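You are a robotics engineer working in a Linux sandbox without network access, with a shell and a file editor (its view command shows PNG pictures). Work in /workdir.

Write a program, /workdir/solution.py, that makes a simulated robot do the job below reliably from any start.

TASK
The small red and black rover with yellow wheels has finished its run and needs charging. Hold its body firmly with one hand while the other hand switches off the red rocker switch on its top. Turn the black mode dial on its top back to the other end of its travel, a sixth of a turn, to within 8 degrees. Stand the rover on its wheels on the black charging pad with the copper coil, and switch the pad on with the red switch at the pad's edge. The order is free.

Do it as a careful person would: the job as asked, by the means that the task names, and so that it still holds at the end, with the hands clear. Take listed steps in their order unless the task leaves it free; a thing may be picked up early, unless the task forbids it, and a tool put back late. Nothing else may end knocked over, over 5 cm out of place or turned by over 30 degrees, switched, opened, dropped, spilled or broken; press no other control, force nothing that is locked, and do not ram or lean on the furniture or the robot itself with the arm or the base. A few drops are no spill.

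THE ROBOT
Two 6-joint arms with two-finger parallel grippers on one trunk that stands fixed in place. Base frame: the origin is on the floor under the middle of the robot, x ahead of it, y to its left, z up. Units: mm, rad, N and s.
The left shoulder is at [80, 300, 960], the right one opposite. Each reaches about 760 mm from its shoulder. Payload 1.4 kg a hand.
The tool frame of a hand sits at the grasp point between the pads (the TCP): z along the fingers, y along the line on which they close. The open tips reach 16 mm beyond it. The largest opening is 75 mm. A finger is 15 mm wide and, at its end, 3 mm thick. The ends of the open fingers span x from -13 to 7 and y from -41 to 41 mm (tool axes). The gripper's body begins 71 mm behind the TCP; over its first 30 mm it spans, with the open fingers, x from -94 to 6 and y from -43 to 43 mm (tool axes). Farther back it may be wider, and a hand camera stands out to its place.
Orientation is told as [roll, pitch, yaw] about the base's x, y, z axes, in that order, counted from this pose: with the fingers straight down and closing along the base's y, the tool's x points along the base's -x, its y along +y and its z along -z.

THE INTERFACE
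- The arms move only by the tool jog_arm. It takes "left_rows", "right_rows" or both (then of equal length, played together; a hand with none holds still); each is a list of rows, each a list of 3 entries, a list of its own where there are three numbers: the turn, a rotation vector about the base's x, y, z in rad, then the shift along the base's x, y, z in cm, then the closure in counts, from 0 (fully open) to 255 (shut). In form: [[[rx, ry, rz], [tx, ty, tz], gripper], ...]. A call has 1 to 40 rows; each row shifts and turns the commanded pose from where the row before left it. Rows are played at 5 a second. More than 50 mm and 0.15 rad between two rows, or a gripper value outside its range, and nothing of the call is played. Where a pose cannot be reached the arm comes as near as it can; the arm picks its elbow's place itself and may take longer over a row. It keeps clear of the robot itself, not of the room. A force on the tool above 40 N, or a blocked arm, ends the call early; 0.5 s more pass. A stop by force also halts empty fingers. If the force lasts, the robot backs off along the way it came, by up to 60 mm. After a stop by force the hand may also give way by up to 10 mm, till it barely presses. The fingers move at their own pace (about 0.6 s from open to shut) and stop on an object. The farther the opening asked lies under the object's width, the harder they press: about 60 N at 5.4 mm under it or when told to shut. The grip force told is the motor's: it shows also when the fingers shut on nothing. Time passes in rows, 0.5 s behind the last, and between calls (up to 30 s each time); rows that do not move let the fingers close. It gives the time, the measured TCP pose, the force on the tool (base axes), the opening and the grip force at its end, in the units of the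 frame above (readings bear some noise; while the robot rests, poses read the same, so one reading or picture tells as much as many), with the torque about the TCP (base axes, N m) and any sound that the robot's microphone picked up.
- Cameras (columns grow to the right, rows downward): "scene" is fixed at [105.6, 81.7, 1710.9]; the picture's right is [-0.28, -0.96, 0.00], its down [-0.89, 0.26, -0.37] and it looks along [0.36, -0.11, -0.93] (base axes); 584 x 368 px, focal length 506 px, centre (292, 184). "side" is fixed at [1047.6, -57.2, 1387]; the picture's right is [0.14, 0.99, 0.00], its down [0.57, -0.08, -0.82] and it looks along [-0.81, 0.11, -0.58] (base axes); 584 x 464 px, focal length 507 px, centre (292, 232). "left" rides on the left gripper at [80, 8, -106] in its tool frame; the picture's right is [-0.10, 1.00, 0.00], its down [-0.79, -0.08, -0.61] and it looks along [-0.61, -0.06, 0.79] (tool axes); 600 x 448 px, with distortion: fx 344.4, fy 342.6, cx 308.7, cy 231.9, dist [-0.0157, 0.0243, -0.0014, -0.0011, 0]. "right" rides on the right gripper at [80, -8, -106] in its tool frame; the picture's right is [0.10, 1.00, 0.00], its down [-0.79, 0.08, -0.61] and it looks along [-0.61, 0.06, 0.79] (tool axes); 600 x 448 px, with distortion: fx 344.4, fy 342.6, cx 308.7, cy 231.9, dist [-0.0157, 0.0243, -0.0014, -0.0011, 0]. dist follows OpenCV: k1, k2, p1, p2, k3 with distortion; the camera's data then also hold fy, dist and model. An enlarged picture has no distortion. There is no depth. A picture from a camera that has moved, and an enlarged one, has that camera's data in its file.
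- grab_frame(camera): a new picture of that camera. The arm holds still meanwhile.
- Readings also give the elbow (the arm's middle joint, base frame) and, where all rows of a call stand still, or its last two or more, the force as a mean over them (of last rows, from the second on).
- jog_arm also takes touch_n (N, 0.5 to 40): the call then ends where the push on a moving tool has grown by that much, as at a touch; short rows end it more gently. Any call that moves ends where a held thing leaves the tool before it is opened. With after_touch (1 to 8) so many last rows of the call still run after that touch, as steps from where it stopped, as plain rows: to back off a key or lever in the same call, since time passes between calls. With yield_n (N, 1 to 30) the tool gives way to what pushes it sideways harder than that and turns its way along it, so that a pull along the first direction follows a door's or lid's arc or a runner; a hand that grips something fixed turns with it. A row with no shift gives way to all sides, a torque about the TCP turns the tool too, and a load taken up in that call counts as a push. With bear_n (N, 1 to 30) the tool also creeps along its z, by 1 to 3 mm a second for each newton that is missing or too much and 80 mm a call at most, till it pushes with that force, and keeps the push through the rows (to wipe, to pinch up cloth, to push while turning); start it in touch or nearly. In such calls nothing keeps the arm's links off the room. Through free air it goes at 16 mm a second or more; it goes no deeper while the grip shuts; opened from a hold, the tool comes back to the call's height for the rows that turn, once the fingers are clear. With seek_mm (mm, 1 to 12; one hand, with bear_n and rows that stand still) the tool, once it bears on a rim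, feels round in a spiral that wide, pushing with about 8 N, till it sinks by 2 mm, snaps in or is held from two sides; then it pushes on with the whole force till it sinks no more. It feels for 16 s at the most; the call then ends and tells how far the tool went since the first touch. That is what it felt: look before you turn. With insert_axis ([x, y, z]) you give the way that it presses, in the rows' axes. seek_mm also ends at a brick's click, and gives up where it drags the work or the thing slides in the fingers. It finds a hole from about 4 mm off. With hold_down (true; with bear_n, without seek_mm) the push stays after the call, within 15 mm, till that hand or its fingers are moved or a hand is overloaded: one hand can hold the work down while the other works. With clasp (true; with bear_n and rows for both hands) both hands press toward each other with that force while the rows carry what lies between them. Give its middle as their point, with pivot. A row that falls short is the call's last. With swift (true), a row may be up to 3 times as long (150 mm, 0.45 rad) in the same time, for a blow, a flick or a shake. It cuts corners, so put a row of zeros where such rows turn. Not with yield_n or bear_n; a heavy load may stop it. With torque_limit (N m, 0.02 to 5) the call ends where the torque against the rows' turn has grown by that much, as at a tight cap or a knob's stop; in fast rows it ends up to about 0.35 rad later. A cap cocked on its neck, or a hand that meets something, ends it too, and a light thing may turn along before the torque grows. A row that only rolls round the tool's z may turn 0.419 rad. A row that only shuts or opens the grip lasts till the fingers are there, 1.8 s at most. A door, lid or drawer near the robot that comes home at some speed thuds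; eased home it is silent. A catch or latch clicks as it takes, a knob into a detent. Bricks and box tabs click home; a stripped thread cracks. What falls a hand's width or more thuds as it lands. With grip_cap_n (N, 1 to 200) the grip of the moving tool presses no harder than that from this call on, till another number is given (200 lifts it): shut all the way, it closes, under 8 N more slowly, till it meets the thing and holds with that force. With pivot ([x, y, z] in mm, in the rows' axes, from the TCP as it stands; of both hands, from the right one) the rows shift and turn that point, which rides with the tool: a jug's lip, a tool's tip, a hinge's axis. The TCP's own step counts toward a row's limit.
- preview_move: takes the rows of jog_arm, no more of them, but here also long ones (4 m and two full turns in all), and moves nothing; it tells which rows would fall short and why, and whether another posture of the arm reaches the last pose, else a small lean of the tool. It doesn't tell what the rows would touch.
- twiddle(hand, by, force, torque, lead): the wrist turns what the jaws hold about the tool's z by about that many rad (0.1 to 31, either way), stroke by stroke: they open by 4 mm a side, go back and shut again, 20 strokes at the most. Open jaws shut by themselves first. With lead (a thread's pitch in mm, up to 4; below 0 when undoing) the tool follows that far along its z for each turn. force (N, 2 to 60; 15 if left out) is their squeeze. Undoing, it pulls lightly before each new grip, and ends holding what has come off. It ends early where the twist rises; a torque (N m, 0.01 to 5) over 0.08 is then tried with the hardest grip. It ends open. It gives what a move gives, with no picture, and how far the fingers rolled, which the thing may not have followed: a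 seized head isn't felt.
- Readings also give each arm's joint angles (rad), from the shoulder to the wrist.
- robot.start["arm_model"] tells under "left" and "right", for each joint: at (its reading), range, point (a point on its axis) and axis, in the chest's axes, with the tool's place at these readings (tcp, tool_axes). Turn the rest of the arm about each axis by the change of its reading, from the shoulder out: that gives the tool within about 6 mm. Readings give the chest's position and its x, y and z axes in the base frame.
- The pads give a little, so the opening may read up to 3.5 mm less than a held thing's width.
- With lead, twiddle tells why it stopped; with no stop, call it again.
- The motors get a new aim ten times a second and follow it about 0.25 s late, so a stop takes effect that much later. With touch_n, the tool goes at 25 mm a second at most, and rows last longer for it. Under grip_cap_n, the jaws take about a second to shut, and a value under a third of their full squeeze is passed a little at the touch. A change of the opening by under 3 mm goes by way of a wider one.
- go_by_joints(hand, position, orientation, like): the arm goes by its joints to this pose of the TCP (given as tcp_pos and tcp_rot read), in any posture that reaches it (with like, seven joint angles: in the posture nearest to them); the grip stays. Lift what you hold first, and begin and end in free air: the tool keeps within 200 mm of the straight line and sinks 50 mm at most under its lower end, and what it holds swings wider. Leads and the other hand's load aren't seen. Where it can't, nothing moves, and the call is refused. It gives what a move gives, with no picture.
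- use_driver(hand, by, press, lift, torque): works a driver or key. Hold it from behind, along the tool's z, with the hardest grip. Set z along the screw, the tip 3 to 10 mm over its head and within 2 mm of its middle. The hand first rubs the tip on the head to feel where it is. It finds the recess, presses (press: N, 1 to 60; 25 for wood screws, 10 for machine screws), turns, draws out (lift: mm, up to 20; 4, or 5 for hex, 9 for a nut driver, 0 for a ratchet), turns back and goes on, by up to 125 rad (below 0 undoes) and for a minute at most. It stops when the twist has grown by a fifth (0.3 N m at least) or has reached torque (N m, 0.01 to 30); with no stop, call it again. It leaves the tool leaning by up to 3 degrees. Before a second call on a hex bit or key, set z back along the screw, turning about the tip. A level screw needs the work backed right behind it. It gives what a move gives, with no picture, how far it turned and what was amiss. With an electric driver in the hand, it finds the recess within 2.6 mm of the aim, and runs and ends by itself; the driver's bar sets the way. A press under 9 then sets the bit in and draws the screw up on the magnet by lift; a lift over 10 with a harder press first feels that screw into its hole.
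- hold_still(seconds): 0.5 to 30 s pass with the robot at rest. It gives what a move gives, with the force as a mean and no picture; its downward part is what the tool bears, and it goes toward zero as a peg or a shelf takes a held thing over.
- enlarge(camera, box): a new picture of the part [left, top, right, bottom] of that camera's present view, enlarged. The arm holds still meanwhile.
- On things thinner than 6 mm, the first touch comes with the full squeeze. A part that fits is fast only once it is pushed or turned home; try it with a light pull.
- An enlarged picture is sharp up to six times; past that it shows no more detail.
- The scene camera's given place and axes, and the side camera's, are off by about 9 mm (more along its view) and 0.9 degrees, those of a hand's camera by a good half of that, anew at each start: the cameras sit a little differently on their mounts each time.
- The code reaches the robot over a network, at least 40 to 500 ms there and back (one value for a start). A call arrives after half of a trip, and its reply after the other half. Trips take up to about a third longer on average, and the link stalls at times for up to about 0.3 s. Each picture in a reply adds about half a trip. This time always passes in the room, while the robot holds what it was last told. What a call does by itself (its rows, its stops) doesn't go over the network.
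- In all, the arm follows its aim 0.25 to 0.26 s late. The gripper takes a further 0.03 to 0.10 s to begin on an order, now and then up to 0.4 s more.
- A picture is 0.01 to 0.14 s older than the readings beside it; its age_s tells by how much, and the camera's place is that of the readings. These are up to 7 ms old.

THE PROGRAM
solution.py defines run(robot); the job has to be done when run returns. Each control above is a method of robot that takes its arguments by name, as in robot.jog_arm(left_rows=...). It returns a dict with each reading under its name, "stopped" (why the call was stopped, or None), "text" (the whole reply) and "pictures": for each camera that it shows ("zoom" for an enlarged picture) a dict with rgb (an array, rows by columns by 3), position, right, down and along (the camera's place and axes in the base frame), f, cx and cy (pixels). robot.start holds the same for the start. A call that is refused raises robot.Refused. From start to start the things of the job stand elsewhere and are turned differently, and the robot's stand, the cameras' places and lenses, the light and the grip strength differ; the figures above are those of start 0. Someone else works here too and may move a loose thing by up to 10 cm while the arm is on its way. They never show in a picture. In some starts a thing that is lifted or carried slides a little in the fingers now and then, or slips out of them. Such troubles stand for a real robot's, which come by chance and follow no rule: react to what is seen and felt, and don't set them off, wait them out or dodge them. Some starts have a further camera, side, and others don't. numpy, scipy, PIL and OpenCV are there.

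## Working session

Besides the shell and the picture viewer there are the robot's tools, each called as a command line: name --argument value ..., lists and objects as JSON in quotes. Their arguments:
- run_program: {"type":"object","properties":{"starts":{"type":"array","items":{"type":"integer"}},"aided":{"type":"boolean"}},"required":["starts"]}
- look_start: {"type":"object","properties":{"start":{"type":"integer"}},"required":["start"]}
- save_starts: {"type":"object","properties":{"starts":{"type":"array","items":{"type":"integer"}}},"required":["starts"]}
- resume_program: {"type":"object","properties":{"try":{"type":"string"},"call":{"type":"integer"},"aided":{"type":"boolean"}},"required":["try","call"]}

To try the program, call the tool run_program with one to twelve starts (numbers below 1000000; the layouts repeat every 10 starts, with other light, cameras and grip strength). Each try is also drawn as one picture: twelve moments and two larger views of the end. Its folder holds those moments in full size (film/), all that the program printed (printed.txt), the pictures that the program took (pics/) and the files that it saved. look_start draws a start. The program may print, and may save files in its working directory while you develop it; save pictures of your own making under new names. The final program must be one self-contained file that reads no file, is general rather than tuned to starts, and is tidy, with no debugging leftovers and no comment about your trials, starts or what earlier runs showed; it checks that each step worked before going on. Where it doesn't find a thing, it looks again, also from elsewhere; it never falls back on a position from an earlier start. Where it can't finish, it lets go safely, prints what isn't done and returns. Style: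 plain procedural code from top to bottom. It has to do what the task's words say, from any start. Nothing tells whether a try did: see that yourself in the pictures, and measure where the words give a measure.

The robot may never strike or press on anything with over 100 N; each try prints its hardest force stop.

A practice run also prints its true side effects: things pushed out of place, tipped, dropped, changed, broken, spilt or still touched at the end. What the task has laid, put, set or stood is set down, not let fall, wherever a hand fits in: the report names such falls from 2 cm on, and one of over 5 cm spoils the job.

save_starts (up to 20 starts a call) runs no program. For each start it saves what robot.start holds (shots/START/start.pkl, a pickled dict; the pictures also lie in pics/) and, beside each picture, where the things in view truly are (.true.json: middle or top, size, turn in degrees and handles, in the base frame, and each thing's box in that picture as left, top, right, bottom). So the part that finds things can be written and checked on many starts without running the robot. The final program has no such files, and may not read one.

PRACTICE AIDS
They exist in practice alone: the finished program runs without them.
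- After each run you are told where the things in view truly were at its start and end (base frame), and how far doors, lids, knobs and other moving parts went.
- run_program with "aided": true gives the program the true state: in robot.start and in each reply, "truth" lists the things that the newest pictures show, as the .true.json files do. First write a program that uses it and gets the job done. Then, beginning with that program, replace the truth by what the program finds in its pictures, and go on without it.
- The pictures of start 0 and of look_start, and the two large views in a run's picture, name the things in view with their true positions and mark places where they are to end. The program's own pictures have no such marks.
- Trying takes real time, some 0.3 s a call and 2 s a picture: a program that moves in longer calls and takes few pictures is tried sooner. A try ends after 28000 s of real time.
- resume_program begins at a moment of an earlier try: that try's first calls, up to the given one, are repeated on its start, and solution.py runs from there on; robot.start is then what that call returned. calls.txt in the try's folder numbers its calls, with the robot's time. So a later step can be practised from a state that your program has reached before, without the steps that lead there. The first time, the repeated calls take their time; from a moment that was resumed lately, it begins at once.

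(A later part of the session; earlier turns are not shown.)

```bash
cd /workdir/dev; cat p3_vision.py p4_arm.py
```

```text
# ---------------------------------------------------------------- fitting a model to a picture


def as_view(picture):
    """A picture without lens distortion, with its camera's pose."""
    image, f, cx, cy = picture["rgb"], picture["f"], picture["cx"], picture["cy"]
    if picture.get("dist") is not None:
        lens = np.array([[f, 0, cx], [0, picture.get("fy", f), cy], [0, 0, 1]])
        pinhole = np.array([[f, 0, cx], [0, f, cy], [0, 0, 1]])
        maps = cv2.initUndistortRectifyMap(lens, np.array(picture["dist"], float), None, pinhole,
                                           image.shape[1::-1], cv2.CV_32FC1)
        image = cv2.remap(image, *maps, cv2.INTER_LINEAR, borderMode=cv2.BORDER_REPLICATE)
    axes = Rotation.from_matrix(np.c_[picture["right"], picture["down"], picture["along"]]).as_matrix()
    return {"image": image.astype(np.float32), "f": f, "centre": np.array([cx, cy]) - 0.5,
            "pose": frame(picture["position"], axes), "screens": []}


def to_pixels(view, points):
    local = place(inv(view["pose"]), points)
    return view["f"] * local[..., :2] / np.maximum(local[..., 2:], 1) + view["centre"]


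def to_rays(view, pixels):
    flat = (np.asarray(pixels, float) - view["centre"]) / view["f"]
    return np.concatenate([flat, np.ones_like(flat[..., :1])], -1) @ view["pose"][:3, :3].T


def colours_at(image, pixels):
    grid = np.asarray(pixels, np.float32)
    return cv2.remap(image, grid[..., 0], grid[..., 1], cv2.INTER_LINEAR, borderMode=cv2.BORDER_REPLICATE)


def cast(parts, pose, origin, rays):
    """Which part each ray meets first (-1: none), and how far along the ray."""
    origin, rays = place(inv(pose), origin), rays @ pose[:3, :3]
    first, depth = np.full(len(rays), -1), np.full(len(rays), np.inf)
    for index, part in enumerate(parts):
        slope = rays @ part["planes"][:, :3].T + 1e-12
        along = -(origin @ part["planes"][:, :3].T + part["planes"][:, 3]) / slope
        enter = np.where(slope < 0, along, 0).max(1)
        hit = (enter < np.where(slope > 0, along, np.inf).min(1)) & (enter < depth)
        first[hit], depth[hit] = index, enter[hit]
    return first, depth


def in_sight(view, points):
    """Which points lie in the picture and are not hidden by one of the view's screens."""
    pixels, eye = to_pixels(view, points), view["pose"][:3, 3]
    seen = ((pixels > 3) & (pixels < np.array(view["image"].shape[1::-1]) - 4)).all(1)
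    seen &= (points - eye) @ view["pose"][:3, 2] > 10
    for parts, pose in view["screens"]:
        seen[seen] = cast(parts, pose, eye, points[seen] - eye)[1] > 1
    return seen


def outline(view, parts, pose):
    """Visible points on the parts' outlines: their places, image normals and steps in colour."""
    points, normals, owners = [], [], []
    for index, part in enumerate(parts):
        corners = place(pose, part["points"])
        if place(inv(view["pose"]), corners)[:, 2].min() < 5:
            continue
        pixels = to_pixels(view, corners)
        ring = cv2.convexHull(pixels.astype(np.float32), returnPoints=False)[:, 0]
        a, b = ring, np.roll(ring, -1)
        sides = pixels[b] - pixels[a]
        lengths = np.linalg.norm(sides, axis=1)
        ends = np.cumsum(lengths)
        marks = np.arange(1, ends[-1], max(3, ends[-1] / 260))
        k = np.searchsorted(ends, marks)
        share = (1 - (ends[k] - marks) / lengths[k])[:, None]
        points.append(corners[a[k]] * (1 - share) + corners[b[k]] * share)
        normals.append(unit(sides[k])[:, ::-1] * (1, -1))
        owners.append(np.full(len(k), index))
    if not points:
        return np.zeros((0, 3)), np.zeros((0, 2)), np.zeros((0, 3))
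    points, normals, owners = np.vstack(points), np.vstack(normals), np.concatenate(owners)
    seen = in_sight(view, points)
    points, normals, owners = points[seen], normals[seen], owners[seen]
    pixels, eye = to_pixels(view, points), view["pose"][:3, 3]
    inner = cast(parts, pose, eye, to_rays(view, pixels - 1.5 * normals))[0]
    outer, depth = cast(parts, pose, eye, to_rays(view, pixels + 1.5 * normals))
    palette = np.array([part["colour"] for part in parts] + [MAT], float)
    steps = palette[inner] - palette[outer]
    if "pad" in view:
        behind = cast(PAD_PARTS[:2], view["pad"], eye, to_rays(view, pixels + 1.5 * normals))[0]
        steps[(outer < 0) & (behind >= 0)] += np.subtract(MAT, SLATE)
    own_depth = (points - eye) @ view["pose"][:3, 2]
    keep = (inner == owners) & (np.linalg.norm(steps, axis=1) > 50) & (depth > own_depth * (1 - 12 / view["f"]))
    return points[keep], normals[keep], steps[keep]


HUES = np.array([[0.4, 0.4, 0.4], [1, -1, 0], [0.4, 0.4, -0.8]]).T


def edge_candidates(image, pixels, normals, steps, reach, stride):
    """Along each normal: where the picture's colour steps the way the model's does, and how clearly."""
    offsets = np.arange(-int(reach / stride) - 2, int(reach / stride) + 3) * stride
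    line = colours_at(image, pixels[:, None] + offsets[:, None] * normals[:, None])
    found = (line[:, :-2] - line[:, 2:]) @ HUES
    along = np.einsum("ijk,ik->ij", found, unit(steps @ HUES))
    strength = np.maximum(along, 0) * (along / (np.linalg.norm(found, axis=2) + 1)) ** 4
    before, here, after = strength[:, :-2], strength[:, 1:-1], strength[:, 2:]
    peak = (here >= before) & (here > after)
    where = offsets[2:-2] + stride * np.clip(0.5 * (after - before) / (2 * here - before - after + 1e-6), -0.5, 0.5)
    return where, peak * here ** 2 / (here ** 2 + 25.0 ** 2)


def fit(view, parts, guess, slack, blur_mm=7.0):
    """Refines a pose on the picture's edges. slack: how far (mm, degrees) the guess may be off.

    Gives the pose and the share of the outline that the picture confirms."""
    pose, share = guess, 0.0
    middle = np.mean(parts[0]["points"], axis=0)
    stiffness = np.repeat([1 / slack[0] ** 2, 1 / np.radians(slack[1]) ** 2], 3)
    spread = max(2.0, blur_mm * view["f"] / np.linalg.norm(place(guess, middle) - view["pose"][:3, 3]))
    spreads = np.r_[np.geomspace(spread, 1.5, 2 + int(2 * np.log2(spread / 1.5))), 1.2]
    for spread in spreads:
        points, normals, steps = outline(view, parts, pose)
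        if len(points) < 40:
            return guess, 0.0
        stride = max(1.0, spread / 4)
        image = cv2.GaussianBlur(view["image"], (0, 0), 0.7 * stride)
        pixels, own = to_pixels(view, points), place(inv(pose), points)
        where, clarity = edge_candidates(image, pixels, normals, steps, 3 * spread + 1, stride)
        for _ in range(6):
            points, pivot = place(pose, own), place(pose, middle)
            local = place(inv(view["pose"]), points)
            miss = where - np.sum((to_pixels(view, points) - pixels) * normals, 1)[:, None]
            belief = clarity * np.exp(-0.5 * (miss / spread) ** 2)
            total = belief.sum(1)
            weight = total / (total + 0.15) * 50 / len(points) / spread ** 2
            pull = (belief * miss).sum(1) / (total + 1e-9)
            slope = np.c_[normals, -np.sum(normals * local[:, :2], 1) / local[:, 2]] * view["f"] / local[:, 2:]
            slope = slope @ view["pose"][:3, :3].T
            slope = np.c_[slope, np.cross(points - pivot, slope)]
            back = np.r_[place(guess, middle) - pivot, gap(pose, guess)[1]]
            step = np.linalg.solve(slope.T @ (slope * weight[:, None]) + np.diag(stiffness),
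                                   slope.T @ (weight * pull) + stiffness * back)
            pose = nudged(frame(pivot), step[:3], step[3:]) @ frame(-pivot) @ pose
        share = np.mean((clarity * (np.abs(miss) < 2)).max(1) > 0.3)
    return pose, share


def traits(colours):
    """How red, green, orange and dark each colour is, from 0 to 1."""
    red, green, blue = np.moveaxis(np.asarray(colours, np.float32) + 12, -1, 0)
    rise = lambda value, low, high: np.clip((value - low) / (high - low), 0, 1)
    warm, yellow = np.log(red / green), np.log(green / blue)
    return np.stack([rise(warm, 0.3, 0.8) * rise(warm - 2 * yellow, 0, 0.4),
                     rise(-warm, 0.2, 0.6),
                     rise(warm, 0.12, 0.3) * rise(yellow, 0.1, 0.25),
                     rise(-np.maximum(red, green), -170, -110)], -1).astype(np.float32)


def search(view, parts, guess, level, radius, yaws, cell=3.0):
    """Looks for a standing thing round a guess, by matching its top view at the height `level`.

    Gives the best few poses, each with its score (1: a perfect match)."""
    half = int(max(np.abs(part["points"][:, :2]).max() for part in parts) * 1.15 / cell) + 2
    spots = lambda n: np.stack(np.meshgrid(*[np.arange(-n, n + 1) * cell] * 2), -1)
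    plan = spots(half).reshape(-1, 2)
    first, depth = cast(parts, np.eye(4), np.array([0, 0, 1e5]), np.c_[plan, np.full(len(plan), level - 1e5)] / 1e5)
    looks = traits([part["colour"] for part in parts] + [MAT])[first].reshape(2 * half + 1, -1, 4)
    mask = (first >= 0).reshape(2 * half + 1, -1, 1).astype(np.float32)
    mask[..., 0] *= cv2.dilate(looks[..., 3], np.ones((9, 9), np.uint8)) > 0
    wanted = cv2.GaussianBlur(looks * mask, (0, 0), 1.2)
    sums = wanted.sum((0, 1))
    kernel = wanted * (sums > 5) / (sums + 1e-6)
    around = np.dstack([mask[..., 0]] * 3 + [cv2.dilate(mask, np.ones((9, 9), np.uint8)) - mask[..., 0]])
    kernel -= around / around.sum((0, 1)) * (1, 1, 1, 0.5)
    perfect = (kernel * wanted).sum()

    reach = half + int(radius / cell)
    ground = place(guess, np.dstack([spots(reach), np.full((2 * reach + 1,) * 2, level)]))
    image = cv2.GaussianBlur(view["image"], (0, 0), max(0.3, 0.4 * cell * view["f"] / np.linalg.norm(guess[:3, 3] - view["pose"][:3, 3])))
    seen = in_sight(view, ground.reshape(-1, 3)).reshape(2 * reach + 1, -1, 1)
    scene = cv2.GaussianBlur(traits(colours_at(image, to_pixels(view, ground))) * seen, (0, 0), 1.2)
    results = []
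    for yaw in yaws:
        turned = cv2.warpAffine(kernel, cv2.getRotationMatrix2D((half, half), -float(yaw), 1), kernel.shape[:2])
        _, score, _, (i, j) = cv2.minMaxLoc(cv2.matchTemplate(scene, turned, cv2.TM_CCORR))
        results.append((score / perfect, guess @ standing((i + half - reach) * cell, (j + half - reach) * cell, 0, yaw)))
    best = []
    for score, pose in sorted(results, key=lambda item: -item[0]):
        if all(np.linalg.norm(gap(pose, other)[0]) > 20 or np.linalg.norm(gap(pose, other)[1]) > 0.3 for _, other in best):
            best.append((score, pose))
    return best[:3]


def find_fingers(view, tool, opening):
    """Where the fingers stand in a hand camera's picture, and the share of their outline seen."""
    parts, roots = fingers(opening, FINGER[:3]), fingers(opening, FINGER[2:], 1.5)
    points, normals, _ = outline(dict(view, screens=[(roots, tool)]), parts, tool)
    shifts = np.array(list(itertools.product(np.arange(-16.5, 17, 1.5), repeat=3)))
    pixels = to_pixels(view, points[::3] + shifts[:, None])
    light = cv2.GaussianBlur(np.log(view["image"].mean(2) + 20), (0, 0), 1.5)
    contrast = colours_at(light, pixels + 2.5 * normals[::3]) - colours_at(light, pixels - 2.5 * normals[::3])
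    guess = nudged(tool, shifts[np.clip(contrast, -0.5, 0.5).mean(1).argmax()])
    return fit(dict(view, screens=[(roots, guess)]), parts, guess, (3, 0.5), 1.0)


def find_cones(view, pad):
    """The places of the orange cones in the arena, in the pad's frame."""
    cell = 3.0
    grid = np.stack(np.meshgrid(np.arange(-185, 450, cell), np.arange(-175, 900, cell), 14.0), -1)[:, :, 0]
    points = place(pad, grid)
    red, green, blue = np.moveaxis(colours_at(view["image"], to_pixels(view, points)) + 12, -1, 0)
    orange = (red > 1.55 * green) & (green > 1.4 * blue) & in_sight(view, points.reshape(-1, 3)).reshape(red.shape)
    orange &= np.abs(grid[..., :2]).max(-1) > PAD_HALF
    blobs = cv2.morphologyEx(orange.astype(np.uint8), cv2.MORPH_OPEN, np.ones((3, 3), np.uint8))
    _, _, sizes, centres = cv2.connectedComponentsWithStats(cv2.dilate(blobs, np.ones((5, 5), np.uint8)))
    return [grid[0, 0, :2] + centre * cell for size, centre in zip(sizes[1:, 4], centres[1:]) if size * cell ** 2 > 1200]


# ---------------------------------------------------------------- the arms' kinematics

DOWNWARD = frame(axes=np.diag([-1.0, 1, -1]))
JOINTS = [0, 1, 3, 4, 5, 6]
FULL_OPENING, FULL_SQUEEZE = 75.0, 200.0


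def new_hand(robot, side):
    """Everything that is known about one arm."""
    model = robot.start["arm_model"][side]
    chest = frame(robot.start["chest position"], np.transpose(robot.start["chest axes"]))
    tool_axes = Rotation.from_matrix(np.transpose(model["tool_axes"])).as_matrix()
    hand = {"side": side, "sign": 1 if side == "left" else -1, "gape": FULL_OPENING,
            "sag": np.zeros(6), "lead": np.zeros(6), "push": np.zeros(6), "squeeze": FULL_SQUEEZE,
            "clicked": False,
            "home": np.array(model["at"])[JOINTS], "limits": np.array(model["range"])[JOINTS],
            "pivots": place(chest, model["point"])[JOINTS],
            "axes": unit(np.array(model["axis"])[JOINTS] @ chest[:3, :3].T),
            "home_pose": chest @ frame(model["tcp"], tool_axes)}
    note(hand, robot.start)
    hand["aim"] = hand["pose"]
    return hand


def note(hand, reply):
    side = hand["side"]
    hand["pose"] = frame(reply[side + "_tcp_pos"], Rotation.from_euler("xyz", reply[side + "_tcp_rot"]).as_matrix()) @ DOWNWARD
    hand["joints"] = inverse(hand, hand["pose"], np.array(reply[side + "_joint angles"])[JOINTS])[0][0]
    hand["opening"], hand["grip force"] = reply[side + "_grip_width"], reply[side + "_gripper_force"]
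    hand["force"] = np.array(reply[side + "_force"])


def forward(hand, joints):
    """For rows of joint angles: the tool's poses, and the joints' places and axes."""
    link = np.tile(np.eye(4), (len(joints), 1, 1))
    pivots, axes = [], []
    for pivot, axis, angles in zip(hand["pivots"], hand["axes"], (joints - hand["home"]).T):
        pivots.append(link[:, :3, :3] @ pivot + link[:, :3, 3])
        axes.append(link[:, :3, :3] @ axis)
        step = np.tile(np.eye(4), (len(joints), 1, 1))
        step[:, :3, :3] = Rotation.from_rotvec(angles[:, None] * axis).as_matrix()
        step[:, :3, 3] = pivot - step[:, :3, :3] @ pivot
        link = link @ step
    return link @ hand["home_pose"], np.stack(pivots, 1), np.stack(axes, 1)


def joint_steps(hand, joints, poses):
    """The joint steps that bring the tool to the poses (to first order), and how far off it is."""
    tools, pivots, axes = forward(hand, joints)
    miss = np.c_[(poses[:, :3, 3] - tools[:, :3, 3]) / 200,
                 Rotation.from_matrix(poses[:, :3, :3] @ tools[:, :3, :3].transpose(0, 2, 1)).as_rotvec()]
    slope = np.concatenate([np.cross(axes, tools[:, None, :3, 3] - pivots) / 200, axes], 2)
    steps = np.linalg.solve(slope @ slope.transpose(0, 2, 1) + 1e-3 * np.eye(6), slope @ miss[..., None])
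    return steps[..., 0], np.linalg.norm(miss, axis=1)


def inverse(hand, poses, near=None):
    """Joint angles for the poses, and how far they stay from the arm's limits (below 0: out of reach)."""
    poses = np.reshape(poses, (-1, 4, 4))
    joints = np.tile(hand["home"] if near is None else near, (len(poses), 1))
    if near is None:
        wrists = poses[:, :3, 3] - 167 * poses[:, :3, 2] - 44 * poses[:, :3, 0] - hand["pivots"][0]
        joints[:, 0] = np.arctan2(wrists[:, 1], wrists[:, 0]) * hand["axes"][0, 2]
        joints[:, 3] = 0.3
    low, high = hand["limits"].T
    miss, busy = np.ones(len(poses)), np.arange(len(poses))
    for _ in range(25):
        steps, miss[busy] = joint_steps(hand, joints[busy], poses[busy])
        steps *= np.minimum(1, 0.5 / (np.abs(steps).max(1, keepdims=True) + 1e-9))
        joints[busy] = np.clip(joints[busy] + steps, low, high)
        busy = busy[miss[busy] > 3e-4]
        if not len(busy):
            break
    room = np.minimum(joints - low - (0, 0, 0.22, 0, 0.2, 0), high - (0, 0, 0, 0, 0.2, 0) - joints)
    room = (room * (1, 1, 0.6, 1, 1, 1)).min(1)
    return joints, np.where(miss < 2e-3, room, -1)


# ---------------------------------------------------------------- moving the soft arms

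FRICTION = np.array([3, 13, 5, 4, 6, 4]) * 1e-3
LEAD_GAIN = np.array([1, 3, 1, 1, 1.5, 1])
STIFFNESS = np.array([80, 80, 80, 10, 10, 10]) * 1e3


class Trouble(Exception):
    """A step did not work."""


def give(hand, joints):
    """How far the joints give way to the force and torque (N, N mm) that the tool is to exert."""
    tools, pivots, axes = forward(hand, joints[None])
    return np.c_[np.cross(axes[0], tools[0, :3, 3] - pivots[0]), axes[0]] @ hand["push"] / STIFFNESS


def follow(robot, hand, path, **changes):
    """Plays joint angles, one set a row, aiming ahead of each joint by its sag and its friction.

    The hand's `gape` (the opening asked for) and `push` may be changed along the way."""
    ramps = {name: np.linspace(hand[name], value, len(path) + 1)[1:] for name, value in changes.items()}
    rows = []
    for index, (last, joints) in enumerate(zip([hand["joints"], *path], path)):
        hand.update({name: ramp[index] for name, ramp in ramps.items()})
        hand["lead"] = np.clip(hand["lead"] + LEAD_GAIN * (joints - last), -FRICTION, FRICTION)
        aim = forward(hand, (joints + hand["sag"] + hand["lead"] + give(hand, joints))[None])[0][0]
        shift, rotation = gap(hand["aim"], aim)
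        count = int(max(np.linalg.norm(shift) / 45, np.linalg.norm(rotation) / 0.14)) + 1
        closure = round(255 * (1 - hand["gape"] / FULL_OPENING))
        rows += [[(rotation / count).tolist(), (shift / count / 10).tolist(), closure]] * count
        hand["aim"] = aim
    for first in range(0, len(rows), 40):
        reply = robot.jog_arm(**{hand["side"] + "_rows": rows[first:first + 40]}, grip_cap_n=hand["squeeze"])
        note(hand, reply)
        hand["clicked"] |= "click" in reply["text"]
        trace(hand, reply)  # DEBUG
        if reply["stopped"]:
            hand.update(aim=hand["pose"], sag=np.zeros(6), lead=np.zeros(6), push=np.zeros(6))
            raise Trouble(f"the {hand['side']} arm was {reply['stopped']}")


def line(start, end, pace):
    """Poses from the one after `start` to `end`, at most `pace` mm (or a like turn) apart."""
    shift, rotation = gap(start, end)
    count = int(max(np.linalg.norm(shift), 250 * np.linalg.norm(rotation)) / pace) + 1
    return [nudged(start, shift * share, rotation * share) for share in np.arange(1, count + 1) / count]


def glide(robot, hand, targets, pace, **changes):
    """Moves the tool in straight lines through the targets."""
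    path = [hand["joints"]]
    for start, end in zip([hand["pose"], *targets], targets):
        for pose in line(start, end, pace):
            path.append(inverse(hand, pose, path[-1])[0][0])
    follow(robot, hand, path[1:], **changes)


def learn_sag(hand):
    """Takes whatever lag the push and the joints' friction cannot explain for sag."""
    lag = inverse(hand, hand["aim"], hand["joints"])[0][0] - hand["joints"] - give(hand, hand["joints"])
    hand["sag"] = np.clip(np.clip(hand["sag"], lag - FRICTION, lag + FRICTION), -0.15, 0.15)
    hand["lead"] = np.clip(lag - hand["sag"], -FRICTION, FRICTION)


def settle(robot, hand, target, within=2.0, tries=4):
    """Works off the lag of a tool that should be at the target. Tells whether it got there."""
    for attempt in range(tries + 1):
        shift, rotation = gap(hand["pose"], target)
        close = np.linalg.norm(shift) < within and np.linalg.norm(rotation) < within / 100
        log("    settle", shift, np.degrees(rotation), (hand["sag"] * 1000).round())  # DEBUG
        if close or attempt == tries:
            return close
        learn_sag(hand)
        glide(robot, hand, [target], 8)
```

```bash
cd /workdir/dev; cat p5_plan.py p6_look.py
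```

```text
# ---------------------------------------------------------------- keeping clear

# Balls (x, y, z, radius) in the tool frame that wrap the gripper's body, its motor and its camera.
HAND_BALLS = np.array([(x, y, -80, 12) for x in (-86, -44, -2) for y in (-32, 0, 32)]
                      + [(-44, 0, z, 32) for z in (-110, -135, -160, -180)]
                      + [(-88, 0, -100, 18), (10, 0, -120, 12), (45, 0, -120, 12), (86, 0, -118, 24)])
# The arena's rim behind and beside the pad, and the pad's switch box, in the pad's frame.
FIXTURES = [((-208, -198, -50), (-190, 1500, 80)), ((-208, -198, -50), (1500, -180, 80)),
            ((-180, -60, 0), (-120, 60, 42))]
ROVER_BOXES = [((-55, -96, 0), (55, 85, 54)), ((-80, -67, 0), (80, -3, 66)), ((-13, 27, 0), (13, 53, 74))]
ROVER_RIM = np.array([(side * x, y, 20) for side in (-1, 1)
                      for x, y in ((20, -96), (55, -85), (80, -67), (80, -35), (80, -3), (55, 40), (55, 85))])
CONE_HEIGHT, CONE_FOOT = 89.0, 43.0
JOINT_WEIGHTS = np.array([1, 1, 0.7, 0.5, 0.5, 0.4])


def hand_balls(opening):
    """Balls that wrap the hand. Those of the fingers have no radius."""
    return np.vstack([[(x, side * (opening / 2 + outer), TIP - back, 0) for back, edge, _, outer in FINGER
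                       for x in (6, edge / 2, edge) for side in (-1, 1)], HAND_BALLS])


def arm_balls(hand, joints, opening):
    """The centres and radii of balls that wrap an arm at each of the joint settings."""
    tools, pivots, _ = forward(hand, joints)
    own = hand_balls(opening)
    centres = own[:, :3] @ tools[:, :3, :3].transpose(0, 2, 1) + tools[:, None, :3, 3]
    outward = unit(pivots[:, 4] - (tools @ (-44, 0, -167, 1))[:, :3])
    links = [pivots[:, 4] + 8 * outward, pivots[:, 4] + 26 * outward, (pivots[:, 3] + pivots[:, 4]) / 2]
    links += [pivots[:, 3] + share * (pivots[:, 2] - pivots[:, 3]) for share in (0, 0.25, 0.5, 0.75, 1)]
    return np.concatenate([centres, np.stack(links, 1)], 1), np.r_[own[:, 3], 36, 36, 38, 45, 42, 42, 42, 45]


def box_distance(points, boxes):
    beyond = np.array([np.maximum(np.subtract(low, points), np.subtract(points, high)) for low, high in boxes])
    return (np.linalg.norm(np.maximum(beyond, 0), axis=-1) + np.minimum(beyond.max(-1), 0)).min(0)


def room_distance(world, points):
    """How far points are from the rim, the pad's switch box and the cones."""
    local = place(inv(world["pad"]), points)
    distance = box_distance(local, FIXTURES)
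    for cone in world["cones"]:
        width = np.interp(local[..., 2], (8, 16, CONE_HEIGHT), (CONE_FOOT, 25, 10))
        aside, above = np.linalg.norm(local[..., :2] - cone, axis=-1) - width, local[..., 2] - CONE_HEIGHT
        distance = np.minimum(distance, np.where(above > 0, np.hypot(np.maximum(aside, 0), above), aside))
    return distance


def rover_distance(rover, points):
    """How far points are from the rover and from the ground it stands on."""
    local = place(inv(rover), points)
    return np.minimum(box_distance(local, ROVER_BOXES), local[..., 2])


def rate(hand, world, poses, opening):
    """Scores an array of tool poses by the arm's clearance (mm) and its room in the joints."""
    joints, room = inverse(hand, poses)
    scores = 250 * room - 10
    centres, radii = arm_balls(hand, joints[room > 0], opening)
    scores[room > 0] = np.minimum(scores[room > 0], (room_distance(world, centres) - radii).min(1))
    return scores.reshape(np.shape(poses)[:-2])


def travel(robot, hand, world, target, **changes):
    """Takes the tool to a pose in free air, raising the arm as far as it takes to pass over things."""
    goal, room = inverse(hand, target)
    if room[0] < -0.1:
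        raise Trouble(f"the {hand['side']} arm cannot reach where it is needed")
    best = None
    for lifts in sorted(itertools.product((0, 0.1, 0.2, 0.35), repeat=2), key=sum):
        stops = np.array([hand["joints"], hand["joints"], goal[0], goal[0]])
        stops[1:3, 1] -= lifts
        path = np.vstack([np.linspace(start, end, int(np.abs((end - start) * JOINT_WEIGHTS).max() / 0.05) + 2)[1:]
                          for start, end in zip(stops, stops[1:])])
        centres, radii = arm_balls(hand, np.vstack([stops[:1], path]), FULL_OPENING)
        distances = (np.minimum(room_distance(world, centres), rover_distance(world["rover"], centres)) - radii).min(1)
        steps = np.arange(len(distances))
        wanted = np.minimum(60, np.minimum(distances[0] + 4 * steps, distances[-1] + 4 * steps[::-1]) - 4)
        margin = (distances - wanted).min()
        if best is None or margin > best[0]:
            best = margin, path
        if margin >= 0:
            break
    log("  travel", hand["side"], lifts, round(best[0]), len(best[1]), goal[0].round(2).tolist())  # DEBUG
    follow(robot, hand, best[1], **changes)


def leaning(hand, point, lean, yaw):
    """The tool's pose at a point, leaning outward from the shoulder by so many degrees."""
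    outward = unit((point - hand["pivots"][0]) * (1, 1, 0))
    return nudged(standing(*point, yaw) @ DOWNWARD, (0, 0, 0), np.cross(outward, (0, 0, 1)) * np.radians(lean))


def lookout(hand, world, point, distance):
    """The steepest pose in reach from which the hand's camera has a point in view beyond the fingers."""
    outward = point - hand["pivots"][0]
    bearing = np.degrees(np.arctan2(outward[1], outward[0]))
    eye = frame(distance * np.array([0.5, 0, -0.87]) - (80, 0, -106))
    poses = np.array([leaning(hand, point, lean, bearing) @ eye for lean in range(-15, 56, 5)])
    return poses[np.minimum(rate(hand, world, poses, FULL_OPENING), 30).argmax()]


# ---------------------------------------------------------------- ways to lead the rover by a wheel

WHEEL_RADIUS, WHEEL_BITE, WHEEL_LIFT, TYRE = 32.0, 9.0, 8.0, np.arange(56.5, 78)
BERTH, DOCK = standing(0, 3, PAD_TOP, 4), standing(0, 190, 0, 0)


def wheel_grips():
    """Grips across a tyre, each as close to the body as the fingers allow: their poses and scores."""
    edges = np.array([(x, side * y, TIP - back) for back in range(0, 70, 2) for x in (6, -5.8 - 0.93 * back)
                      for y in (WHEEL_RADIUS, 40 + 0.25 * back) for side in (-1, 1)])
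    own, grips = hand_balls(FULL_OPENING), []
    for side, yaw, slant, roll in itertools.product((-1, 1), (0, 180), range(-55, 56, 5), range(-30, 31, 10)):
        grip = (frame((0, AXLE_Y, WHEEL_RADIUS)) @ turn("x", roll) @ turn("y", slant) @ turn("z", yaw)
                @ DOWNWARD @ frame((0, 0, WHEEL_BITE - TIP)))
        x, _, z = place(grip, edges).T
        needed = np.select([z < DECK_TOP + 1, z < DECK_TOP + 15], [HALF_WIDTH + 2, 45], -np.inf) - side * x
        grip = nudged(grip, (side * max(TYRE.mean() + 1, needed.max()), 0, 0))
        x, _, z = place(inv(grip), [(side * spot, AXLE_Y, WHEEL_RADIUS) for spot in TYRE]).T
        touching = np.sum((z < TIP - 2) & (x < 6) & (x > -5.8 - 0.93 * (TIP - z)))
        centres = place(grip, own[:, :3])
        clearance = min((rover_distance(np.eye(4), centres) - own[:, 3])[own[:, 3] > 0].min(), centres[:, 2].min() + 4)
        if touching >= 7 and clearance > 8:
            grips.append((grip, min(3 * touching, 10 + 1.5 * clearance)))
    return [np.array(column) for column in zip(*grips)]


def backed(grip):
    """The pose from which a wheel is taken, and to which the hand withdraws."""
    return nudged(grip @ frame((0, 0, -40)), (0, 0, 25))


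def rate_grips(hand, world, grips, spots):
    """Scores each wheel grip (rows) with the rover at each spot in the pad's frame (columns)."""
    rovers = world["pad"] @ np.array(spots)
    return np.minimum(rate(hand, world, rovers @ frame((0, 0, WHEEL_LIFT / 2)) @ grips[:, None], 2 * WHEEL_RADIUS),
                      rate(hand, world, rovers @ np.array([backed(grip) for grip in grips])[:, None], FULL_OPENING))


def plan_lead(hands, worlds, ready):
    """The first stage of the easiest way to lead the rover to its berth: a hand, its grip, the rover's route.

    A stage is what one grip can do. The wheels roll onto the pad along a lane square to its edge.
    Each hand is judged in the world as that hand sees it; `ready` is the hand already at the rover."""
    grips, quality = wheel_grips()
    world = worlds[ready["side"]]
    start, lane = inv(world["pad"]) @ world["rover"], [DOCK] + line(DOCK, BERTH, 40)
    spots = [start] + [standing(x, y, 0, yaw) for x in (-70, -45, -20, 10, 50, 100) for y in (190, 240, 290, 350)
                       for yaw in (-15, 0, 20)] + lane
    dock = len(spots) - len(lane)
    on_lane = np.arange(len(spots)) >= dock
    on_lane[0] = np.abs(place(start, [(side * 80, AXLE_Y, 0) for side in (-1, 1)])[:, :2]).max() < PAD_HALF

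    scores = np.vstack([np.minimum(rate_grips(hand, worlds[hand["side"]], grips, spots), quality[:, None])
                        for hand in hands])
    sweep = np.array([room_distance(world, place(world["pad"] @ spot, ROVER_RIM)).min() for spot in spots])
    scores[:, 1:] = np.minimum(scores[:, 1:], sweep[1:] + 10)
    by_dock = np.c_[scores[:, :dock], np.minimum.accumulate(scores[:, dock:], axis=1)]
    stages = np.minimum(scores[:, :, None], np.where(on_lane[:, None], scores[:, None], by_dock[:, None]))
    places = np.array([np.r_[spot[:2, 3], 2 * yaw_of(spot)] for spot in spots])
    costs = 1 + (30 / np.maximum(stages, 1)) ** 2 + 0.003 * np.linalg.norm(places[:, None] - places, axis=2)
    costs[stages < 5] = np.inf
    costs[:, 0] += 0.6 * np.repeat([hand is not ready for hand in hands], len(grips))[:, None]
    to_go = dijkstra(costs.min(0).T, indices=len(spots) - 1)
    efforts = costs[:, 0, 1:] + to_go[1:]
    if np.isinf(efforts.min()):
        raise Trouble("there is no room to get at the rover")
    choice, end = np.unravel_index(efforts.argmin(), efforts.shape)
    stops = [start, spots[end + 1]] if on_lane[0] or end + 1 <= dock else [start, DOCK, spots[end + 1]]
    route = [start] + [pose for here, there in zip(stops, stops[1:]) for pose in line(here, there, 20)]
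    log("  plan", hands[choice // len(grips)]["side"], brief(grips[choice % len(grips)] @ inv(DOWNWARD)), "to", places[end + 1] / (1, 1, 2), f"score {stages[choice, 0, end + 1]:.0f} effort {efforts.min():.1f}")  # DEBUG
    return hands[choice // len(grips)], grips[choice % len(grips)], [inv(start) @ pose for pose in route]


# ---------------------------------------------------------------- ways to hold the rover and to work its controls

CASTER = np.array([0.0, 63, 0])
GRIP_DEPTH, ENTRY_HEIGHT, ENTRY_PITCH, HELD_PITCH = 32.0, 6.5, 20.0, 11.0
TIPPED = frame((0, AXLE_Y, WHEEL_RADIUS)) @ turn("x", HELD_PITCH) @ frame((0, -AXLE_Y, -WHEEL_RADIUS))


def pinch(slant):
    """The hand's poses in the rover's frame for a grip on the body's rear edge, beside the caster.

    They are: on the lookout, behind the edge, round it, and holding it. The open hand points down
    to lay its lower finger along the ground; shutting it raises the rover's rear a little."""
    ahead = (GRIP_DEPTH - HALF_LENGTH + CASTER[1] + 31 * np.sin(np.radians(slant))) / np.cos(np.radians(slant))
    tips = (frame(CASTER) @ turn("z", slant) @ frame((31, -ahead, (BELLY + DECK_TOP) / 2))
            @ turn("x", 90) @ turn("z", 180))
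    heading, inside = tips[:3, 2], tips @ turn("x", -ENTRY_PITCH)
    lower_tip = place(inside, (0, -np.sign(inside[2, 1]) * FULL_OPENING / 2, 0))
    inside = nudged(inside, np.r_[tips[:2, 3], ENTRY_HEIGHT] - lower_tip) @ frame((0, 0, -TIP))
    return np.array([nudged(inside, (0, 0, 85) - 65 * heading + 45 * tips[:3, 0]), nudged(inside, -52 * heading), inside,
                     TIPPED @ tips @ frame((0, 0, -TIP))])


def plan_pinch(hand, world):
    """The best pinch on the rover as it stands, or None."""
    pinches = np.array([pinch(slant) for slant in range(0, 31, 3)])
    scores = rate(hand, world, world["rover"] @ pinches, FULL_OPENING).min(1)
    log("  pinch scores", scores.round())  # DEBUG
    values = np.minimum(scores, 45) - 0.5 * np.arange(len(scores))
    return pinches[values.argmax()] if scores.max() > 15 else None


def from_above(hand, tip, yaw):
    """The pose that puts the fingertips at `tip`, leaning outward as far as the reach needs."""
    lean = np.clip(0.21 * (np.linalg.norm((tip - hand["pivots"][0])[:2]) - 410), 0, 50)
    return leaning(hand, tip, lean, yaw) @ frame((0, 0, -TIP))


def dial_grip(heading, tilt):
    """A grip across the dial, in the rover's frame, tilted about the line on which the fingers close."""
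    tips = frame(DIAL) @ turn("z", heading) @ frame((2, 0, 4 + 6 * np.sin(np.radians(tilt)))) @ turn("y", -tilt)
    return tips @ DOWNWARD @ frame((0, 0, -TIP))


def plan_dial(hand, world, sweep):
    """The grips on the way through a turn of the dial, as upright as the reach allows."""
    arcs = np.array([[dial_grip(middle + share * sweep, tilt) for share in np.linspace(-0.5, 0.5, 9)]
                     for tilt in range(10, 46, 5) for middle in (20, 30, 10, 40, 0)])
    scores = rate(hand, world, world["rover"] @ frame((0, 0, 15)) @ arcs, 44).min(1)
    log("  dial scores", scores.round())  # DEBUG
    return arcs[np.minimum(scores, 50).argmax()]


# ---------------------------------------------------------------- finding the things

WORKSPACE = standing(540, 60, 780, 0)


def picture(robot, camera):
    return as_view(robot.grab_frame(camera=camera)["pictures"][camera])


def close_up(robot, camera, view, point, radius):
    """An enlarged view of what lies within `radius` of a point."""
    size = np.array(view["image"].shape[1::-1])
    half = np.minimum(radius * view["f"] / np.linalg.norm(point - view["pose"][:3, 3]), size / 2)
    middle = np.clip(to_pixels(view, point), half, size - half)
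    reply = robot.enlarge(camera=camera, box=np.r_[middle - half, middle + half].astype(int).tolist())
    return as_view(reply["pictures"]["zoom"])


def find_in_room(robot, camera, view, parts, expected, level, radius, **setting):
    """Finds a thing with a fixed camera. Gives its pose and an enlarged view of it, or None."""
    guesses = [pose for _, pose in search(view, parts, WORKSPACE, level, 450, range(0, 360, 6), 4.0)]
    for guess in guesses[:1] + expected + guesses[1:]:
        zoom = dict(close_up(robot, camera, view, place(guess, (0, 0, level)), radius), **setting)
        pose, share = fit(zoom, parts, guess, (25, 2))
        draw(zoom, parts, pose, f"{camera} {share:.2f}")  # DEBUG
        if share > 0.42:
            return pose, zoom
    return None


def survey(robot, world):
    """Finds the pad, the rover and the cones with a fixed camera."""
    expected = {name: [world[name]] if name in world else [] for name in ("pad", "rover")}
    screens = [(ROVER_PARTS, pose) for pose in expected["rover"]]
    for camera in [name for name in ("scene", "side") if name in robot.start["pictures"]]:
        view = picture(robot, camera)
        pad = find_in_room(robot, camera, view, PAD_OFF, expected["pad"], PAD_TOP, 210, screens=screens)
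        rover = pad and find_in_room(robot, camera, view, ROVER_ON, expected["rover"], DECK_TOP, 125, pad=pad[0])
        if rover:
            offset = inv(pad[0]) @ rover[0]
            world["pad"] = standing(*pad[0][:3, 3], yaw_of(pad[0]))
            world["rover"] = world["pad"] @ standing(*offset[:2, 3], 0, yaw_of(offset))
            world["cones"] = find_cones(view, pad[0])
            log("survey pad", brief(world["pad"]), "rover", brief(offset), world["cones"])  # DEBUG
            return
    raise Trouble("the rover or the pad is not in sight")


def park(robot, hand, world):
    """Opens the hand and takes it up and aside, out of the fixed cameras' view."""
    target = standing(300, 560 * hand["sign"], 960, 45 * hand["sign"]) @ DOWNWARD
    if np.linalg.norm(gap(hand["pose"], target)[0]) < 30:
        return
    if "rover" in world:
        travel(robot, hand, world, target, gape=FULL_OPENING)
    else:
        glide(robot, hand, [nudged(hand["pose"], (0, 0, max(0, 960 - hand["pose"][2, 3]))), target], 30)


def calibrate(robot, hand):
    """Finds where the hand's camera sits by the fingers that it sees against two backgrounds."""
    view = picture(robot, hand["side"])
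    view["image"] = np.maximum(view["image"], as_view(robot.start["pictures"][hand["side"]])["image"])
    tool, share = find_fingers(view, hand["pose"], hand["opening"])
    hand["eye"] = inv(tool) @ view["pose"]
    draw(view, fingers(75, FINGER[:3]), tool, f"fingers {share:.2f}")  # DEBUG


def shifted(world, name, pose):
    """The world moved as a whole, so that the named thing comes to a pose."""
    move = pose @ inv(world[name])
    return dict(world, pad=move @ world["pad"], rover=move @ world["rover"])


def hand_view(robot, hand, world, name):
    """A view of the rover or the pad from a hand, placed in the frame of that hand's readings."""
    view = dict(picture(robot, hand["side"]), pose=hand["pose"] @ hand["eye"])
    view["screens"] = [(gripper(hand["opening"], 3), hand["pose"])]
    if name == "pad":
        view["screens"].append((ROVER_PARTS, world["rover"]))
    else:
        view["pad"] = world["pad"]
    if "holder" in world:
        view["screens"].append((gripper(DECK_TOP - BELLY, 4), world["rover"] @ world["holder"]))
    return view


def look(robot, hand, world, name):
    """Finds the rover or the pad with a hand's camera. Gives the world in the frame of that hand's readings."""
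    view, guess = hand_view(robot, hand, world, name), world[name]
    parts, level = (PAD_OFF, 20) if name == "pad" else (ROVER_ON, DECK_TOP)
    starts = [guess] + [pose for _, pose in search(view, parts, guess, level, 130, range(-32, 33, 4))]
    fits = [fit(view, parts, start, (20, 6), 10) for start in starts]
    pose, share = max(fits, key=lambda item: item[1])
    draw(view, parts, pose, f"look {share:.2f} " + " ".join(f"{s:.2f}" for _, s in fits))  # DEBUG
    log("  off", *[np.round(v, 1) for v in (gap(guess, pose)[0], np.degrees(gap(guess, pose)[1]))])  # DEBUG
    shift, rotation = gap(guess, pose)
    if share < 0.33 or np.linalg.norm(shift[:2]) > 45 or np.linalg.norm(rotation) > 0.25:
        raise Trouble(f"the {name} is not where it was seen before")
    return shifted(world, name, pose)


def look_again(robot, hand, world, name):
    """Refines the place of the rover or the pad from near by."""
    view, parts = hand_view(robot, hand, world, name), PAD_OFF if name == "pad" else ROVER_ON
    pose, share = fit(view, parts, world[name], (8, 2), 6)
    draw(view, parts, pose, f"again {share:.2f}")  # DEBUG
    log("  off", *[np.round(v, 1) for v in (gap(world[name], pose)[0], np.degrees(gap(world[name], pose)[1]))])  # DEBUG
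    if share < 0.28:
        raise Trouble(f"the {name} is not where it was seen before")
    return shifted(world, name, pose)


def look_over(robot, hand, world, name, point):
    """Takes a hand to where its camera sees a point of the rover or the pad from above, and looks."""
    travel(robot, hand, world, lookout(hand, world, place(world[name], point), 270))
    return look(robot, hand, world, name)
```

```bash
cd /workdir/dev; cat p7_task.py e6.py dbg.py
```

```text
# ---------------------------------------------------------------- the steps of the job

DECK = (0, 0, DECK_TOP)
NO_PUSH = np.zeros(6)


def upward(newtons):
    return np.array([0, 0, newtons, 0, 0, 0.0])


def set_gape(robot, hand, gape, rows=4):
    """Changes the opening where the hand stands."""
    hand["gape"] = gape
    follow(robot, hand, [hand["joints"]] * rows)


def go(robot, hand, targets, pace, within=2.0, **changes):
    glide(robot, hand, targets, pace, **changes)
    return settle(robot, hand, targets[-1], within)


def haul(robot, hand, targets):
    """Moves a hand that drags the rover, aiming beyond the last target by as much as it falls short."""
    glide(robot, hand, targets, 8)
    beyond = np.zeros(3)
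    for _ in range(3):
        miss = gap(hand["pose"], targets[-1])[0]
        log("    haul", miss, np.degrees(gap(hand["pose"], targets[-1])[1]))  # DEBUG
        if np.linalg.norm(miss) < 4:
            break
        beyond = np.clip(beyond + miss, -25, 25)
        glide(robot, hand, [nudged(targets[-1], beyond)], 4)


def lead_rover(robot, hands, world):
    """Takes a wheel and rolls the rover toward the middle of the pad, as far as that grip allows."""
    hand = min(hands, key=lambda each: np.linalg.norm(each["pivots"][0] - world["rover"][:3, 3]))
    local = look_over(robot, hand, world, "rover", DECK)
    chosen, grip, side, route = plan_lead(hands, local, hands)
    if chosen is not hand:
        park(robot, hand, world)
        local = look_over(robot, chosen, world, "rover", DECK)
        hand, grip, side, route = plan_lead(hands, local, [chosen])
    route = [inv(local["rover"]) @ pose for pose in route]
    travel(robot, hand, local, local["rover"] @ backed(grip))
    seen = look_again(robot, hand, local, "rover")["rover"]
    level = standing(*seen[:3, 3], yaw_of(seen))
    try:
        go(robot, hand, [seen @ grip @ frame((0, 0, -34))], 8, 2.5)
        go(robot, hand, [seen @ grip], 6, 2.5)
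        set_gape(robot, hand, 2 * WHEEL_RADIUS - 8)
        if not 2 * WHEEL_RADIUS - 6 < hand["opening"] < 2 * WHEEL_RADIUS + 3:
            raise Trouble("the fingers missed the wheel")
        held = inv(level) @ hand["pose"]
        lifted = [level @ pose @ frame((0, 0, WHEEL_LIFT)) @ held for pose in route]
        glide(robot, hand, lifted[:1], 3, push=upward(1.5))
        for first in range(1, len(route), 5):
            haul(robot, hand, lifted[first:first + 5])
            world["rover"] = world["rover"] @ inv(route[first - 1]) @ route[first:first + 5][-1]
            if hand["opening"] < 2 * WHEEL_RADIUS - 6:
                raise Trouble("the wheel slipped from the fingers")
        spy(robot, (level @ route[-1])[:3, 3], "led", 90)  # DEBUG
        glide(robot, hand, [nudged(hand["pose"], (0, 0, -WHEEL_LIFT - 2))], 3, push=NO_PUSH)
    finally:
        set_gape(robot, hand, FULL_OPENING)
        glide(robot, hand, [hand["pose"] @ frame((0, 0, -30)), backed(hand["pose"])], 8, push=NO_PUSH)


def on_pad(world):
    offset = inv(world["pad"] @ BERTH) @ world["rover"]
    return np.linalg.norm(offset[:2, 3]) < 12 and abs(yaw_of(offset)) < 10


def press(robot, hand, local, name, spot):
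    """Presses a spot of the rover or the pad with the shut fingertips, harder and harder till it clicks."""
    over = lambda height: from_above(hand, place(local[name], spot) + (0, 0, height), yaw_of(local[name]))
    go(robot, hand, [over(40)], 15, 4, gape=0)
    local = look_again(robot, hand, local, name)
    try:
        go(robot, hand, [over(8)], 8, 1.5)
        spy(robot, place(local[name], spot), "over", 45)  # DEBUG
        hand["clicked"] = False
        for newtons in (2, 5, 8, 12, 16):
            glide(robot, hand, [over(-2)], 3, push=upward(-newtons))
            log("    press", newtons, gap(over(0), hand["pose"])[0])  # DEBUG
            if hand["clicked"]:
                break
        spy(robot, place(local[name], spot), "pressed", 45)  # DEBUG
    finally:
        glide(robot, hand, [nudged(hand["pose"], (0, 0, 10))], 3, push=NO_PUSH)
        glide(robot, hand, [over(45)], 10)
    return local


def turn_dial(robot, hand, local, sweep):
    """Takes the dial in a light grip and turns it by `sweep` degrees, anticlockwise from above."""
    arc = plan_dial(hand, local, sweep)
    go(robot, hand, [local["rover"] @ frame((0, 0, 45)) @ arc[0]], 12, 4, gape=44)
    rover = look_again(robot, hand, local, "rover")["rover"]
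    try:
        go(robot, hand, [rover @ frame((0, 0, 20)) @ arc[0]], 8)
        go(robot, hand, [rover @ arc[0]], 5, 1.5)
        spy(robot, place(rover, DIAL), "round dial", 45)  # DEBUG
        hand["squeeze"] = 10
        set_gape(robot, hand, 2 * DIAL_RADIUS - 8, 7)
        if abs(hand["opening"] - 2 * DIAL_RADIUS) > 4:
            raise Trouble("the fingers missed the dial")
        glide(robot, hand, list(rover @ arc[1:]), 14)
        log("    turned", *[np.round(v, 1) for v in (gap(hand["pose"], rover @ arc[-1])[0], np.degrees(gap(hand["pose"], rover @ arc[-1])[1]))])  # DEBUG
        spy(robot, place(rover, DIAL), "turned", 45)  # DEBUG
    finally:
        hand["squeeze"] = FULL_SQUEEZE
        set_gape(robot, hand, 44)
        glide(robot, hand, [nudged(hand["pose"], 40 * rover[:3, 2])], 8)


def hold_and_set(robot, hands, world):
    """Holds the rover's body with the left hand while the right one works its switch and its dial."""
    left, right = hands
    poses = plan_pinch(left, world)
    travel(robot, left, world, world["rover"] @ poses[0])
    local = look(robot, left, world, "rover")
    poses = plan_pinch(left, local)
    above, behind, inside, holding = local["rover"] @ poses
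    try:
        go(robot, left, [nudged(behind, (0, 0, 25))], 10, 3)
        look_again(robot, left, local, "rover")  # DEBUG
        go(robot, left, [behind], 6)
        go(robot, left, [inside], 6)
        spy(robot, place(local["rover"], CASTER), "inside", 70)  # DEBUG
        glide(robot, left, [holding], 4, gape=DECK_TOP - BELLY + 2, push=upward(1.5))
        set_gape(robot, left, DECK_TOP - BELLY - 9)
        log("    holding", *[np.round(v, 1) for v in (gap(left["pose"], holding)[0], np.degrees(gap(left["pose"], holding)[1]))])  # DEBUG
        spy(robot, place(local["rover"], CASTER), "holding", 70)  # DEBUG
        if abs(left["opening"] - (DECK_TOP - BELLY)) > 5 or left["grip force"] < 20:
            raise Trouble("the fingers missed the rover's body")
        held = dict(world, rover=world["rover"] @ TIPPED, holder=inv(TIPPED) @ poses[3])
        local = look_over(robot, right, held, "rover", DECK)
        local = press(robot, right, local, "rover", ROVER_SWITCH + (0, -9, 10))
        local = look_over(robot, right, local, "rover", DECK)
        turn_dial(robot, right, local, 66)
        local = look_over(robot, right, local, "rover", DECK)
        park(robot, right, held)
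    finally:
        set_gape(robot, left, DECK_TOP - BELLY + 3, 2)
        glide(robot, left, [inside], 4, gape=FULL_OPENING, push=NO_PUSH)
        glide(robot, left, [behind, above], 8)


def switch_pad_on(robot, hand, world):
    local = look_over(robot, hand, world, "pad", PAD_SWITCH)
    local = press(robot, hand, local, "pad", PAD_SWITCH + (0, 9, 10))
    look_over(robot, hand, local, "pad", PAD_SWITCH)


def run(robot):
    hands=[new_hand(robot,s) for s in('left','right')]; world={}
    for h in hands: park(robot,h,world); calibrate(robot,h)
    todo=['hold','pad']
    for k in range(8):
        try:
            for h in hands: park(robot,h,world)
            survey(robot,world)
            if not todo: break
            if not on_pad(world) and len(todo)==2: lead_rover(robot,hands,world)
            elif todo.pop(0)=='hold': hold_and_set(robot,hands,world)
            else: switch_pad_on(robot,hands[1],world)
        except Trouble as e: print(e); log('TROUBLE',e)
    print(k)
np.set_printoptions(precision=1, suppress=True, linewidth=200)  # DEBUG
LOG = open("log.txt", "w")  # DEBUG
def log(*a): print(*a, file=LOG, flush=True)  # DEBUG
SHOT = itertools.count()  # DEBUG
def brief(pose): return f"{pose[:3, 3]} {Rotation.from_matrix(pose[:3, :3]).as_euler('xyz', degrees=True)}"  # DEBUG
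def draw(view, parts, pose, text):  # DEBUG
    im = view["image"][:, :, ::-1].astype(np.uint8).copy()  # DEBUG
    for u in to_pixels(view, outline(view, parts, pose)[0]): cv2.circle(im, tuple(np.round(u * 16).astype(int)), 8, (255, 255, 0), -1, cv2.LINE_AA, 4)  # DEBUG
    n = next(SHOT); text = f"{n} {text}"; log("  shot", text, brief(pose))  # DEBUG
    cv2.putText(im, text, (4, 18), 0, .55, (0, 0, 0), 4); cv2.putText(im, text, (4, 18), 0, .55, (0, 255, 255), 1)  # DEBUG
    cv2.imwrite(f"dbg_{n:02d}.jpg", im)  # DEBUG
def spy(robot, point, text, half=70):  # DEBUG
    u, v = to_pixels(as_view(robot.start["pictures"]["side"]), point)  # DEBUG
    u, v = np.clip(u, half, 584 - half), np.clip(v, half, 464 - half)  # DEBUG
    draw(as_view(robot.enlarge(camera="side", box=[int(u - half), int(v - half * .75), int(u + half), int(v + half * .75)])["pictures"]["zoom"]), [], np.eye(4), text)  # DEBUG
def trace(hand, reply):  # DEBUG
    s = hand["side"]; dq = inverse(hand, hand["aim"], hand["joints"])[0][0] - hand["joints"]  # DEBUG
    log("   ", s[0], hand["pose"][:3, 3], "lag", gap(hand["pose"], hand["aim"])[0], "F", hand["force"], "w", hand["opening"], reply[s + "_gripper_force"], reply["text"].split("chest axes")[1].partition("\n")[2].replace("\n", " "))  # DEBUG
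    return  # DEBUG
    tools, pivots, axes = forward(hand, hand["joints"][None]); tau = np.c_[np.cross(axes[0], tools[0, :3, 3] - pivots[0]) / 1000, axes[0]] @ np.r_[hand["force"], reply[s + "_moment"]]  # DEBUG
    open("tau.txt", "a").write(" ".join(f"{v:.4f}" for v in np.r_[dq, tau]) + "\n")  # DEBUG
```

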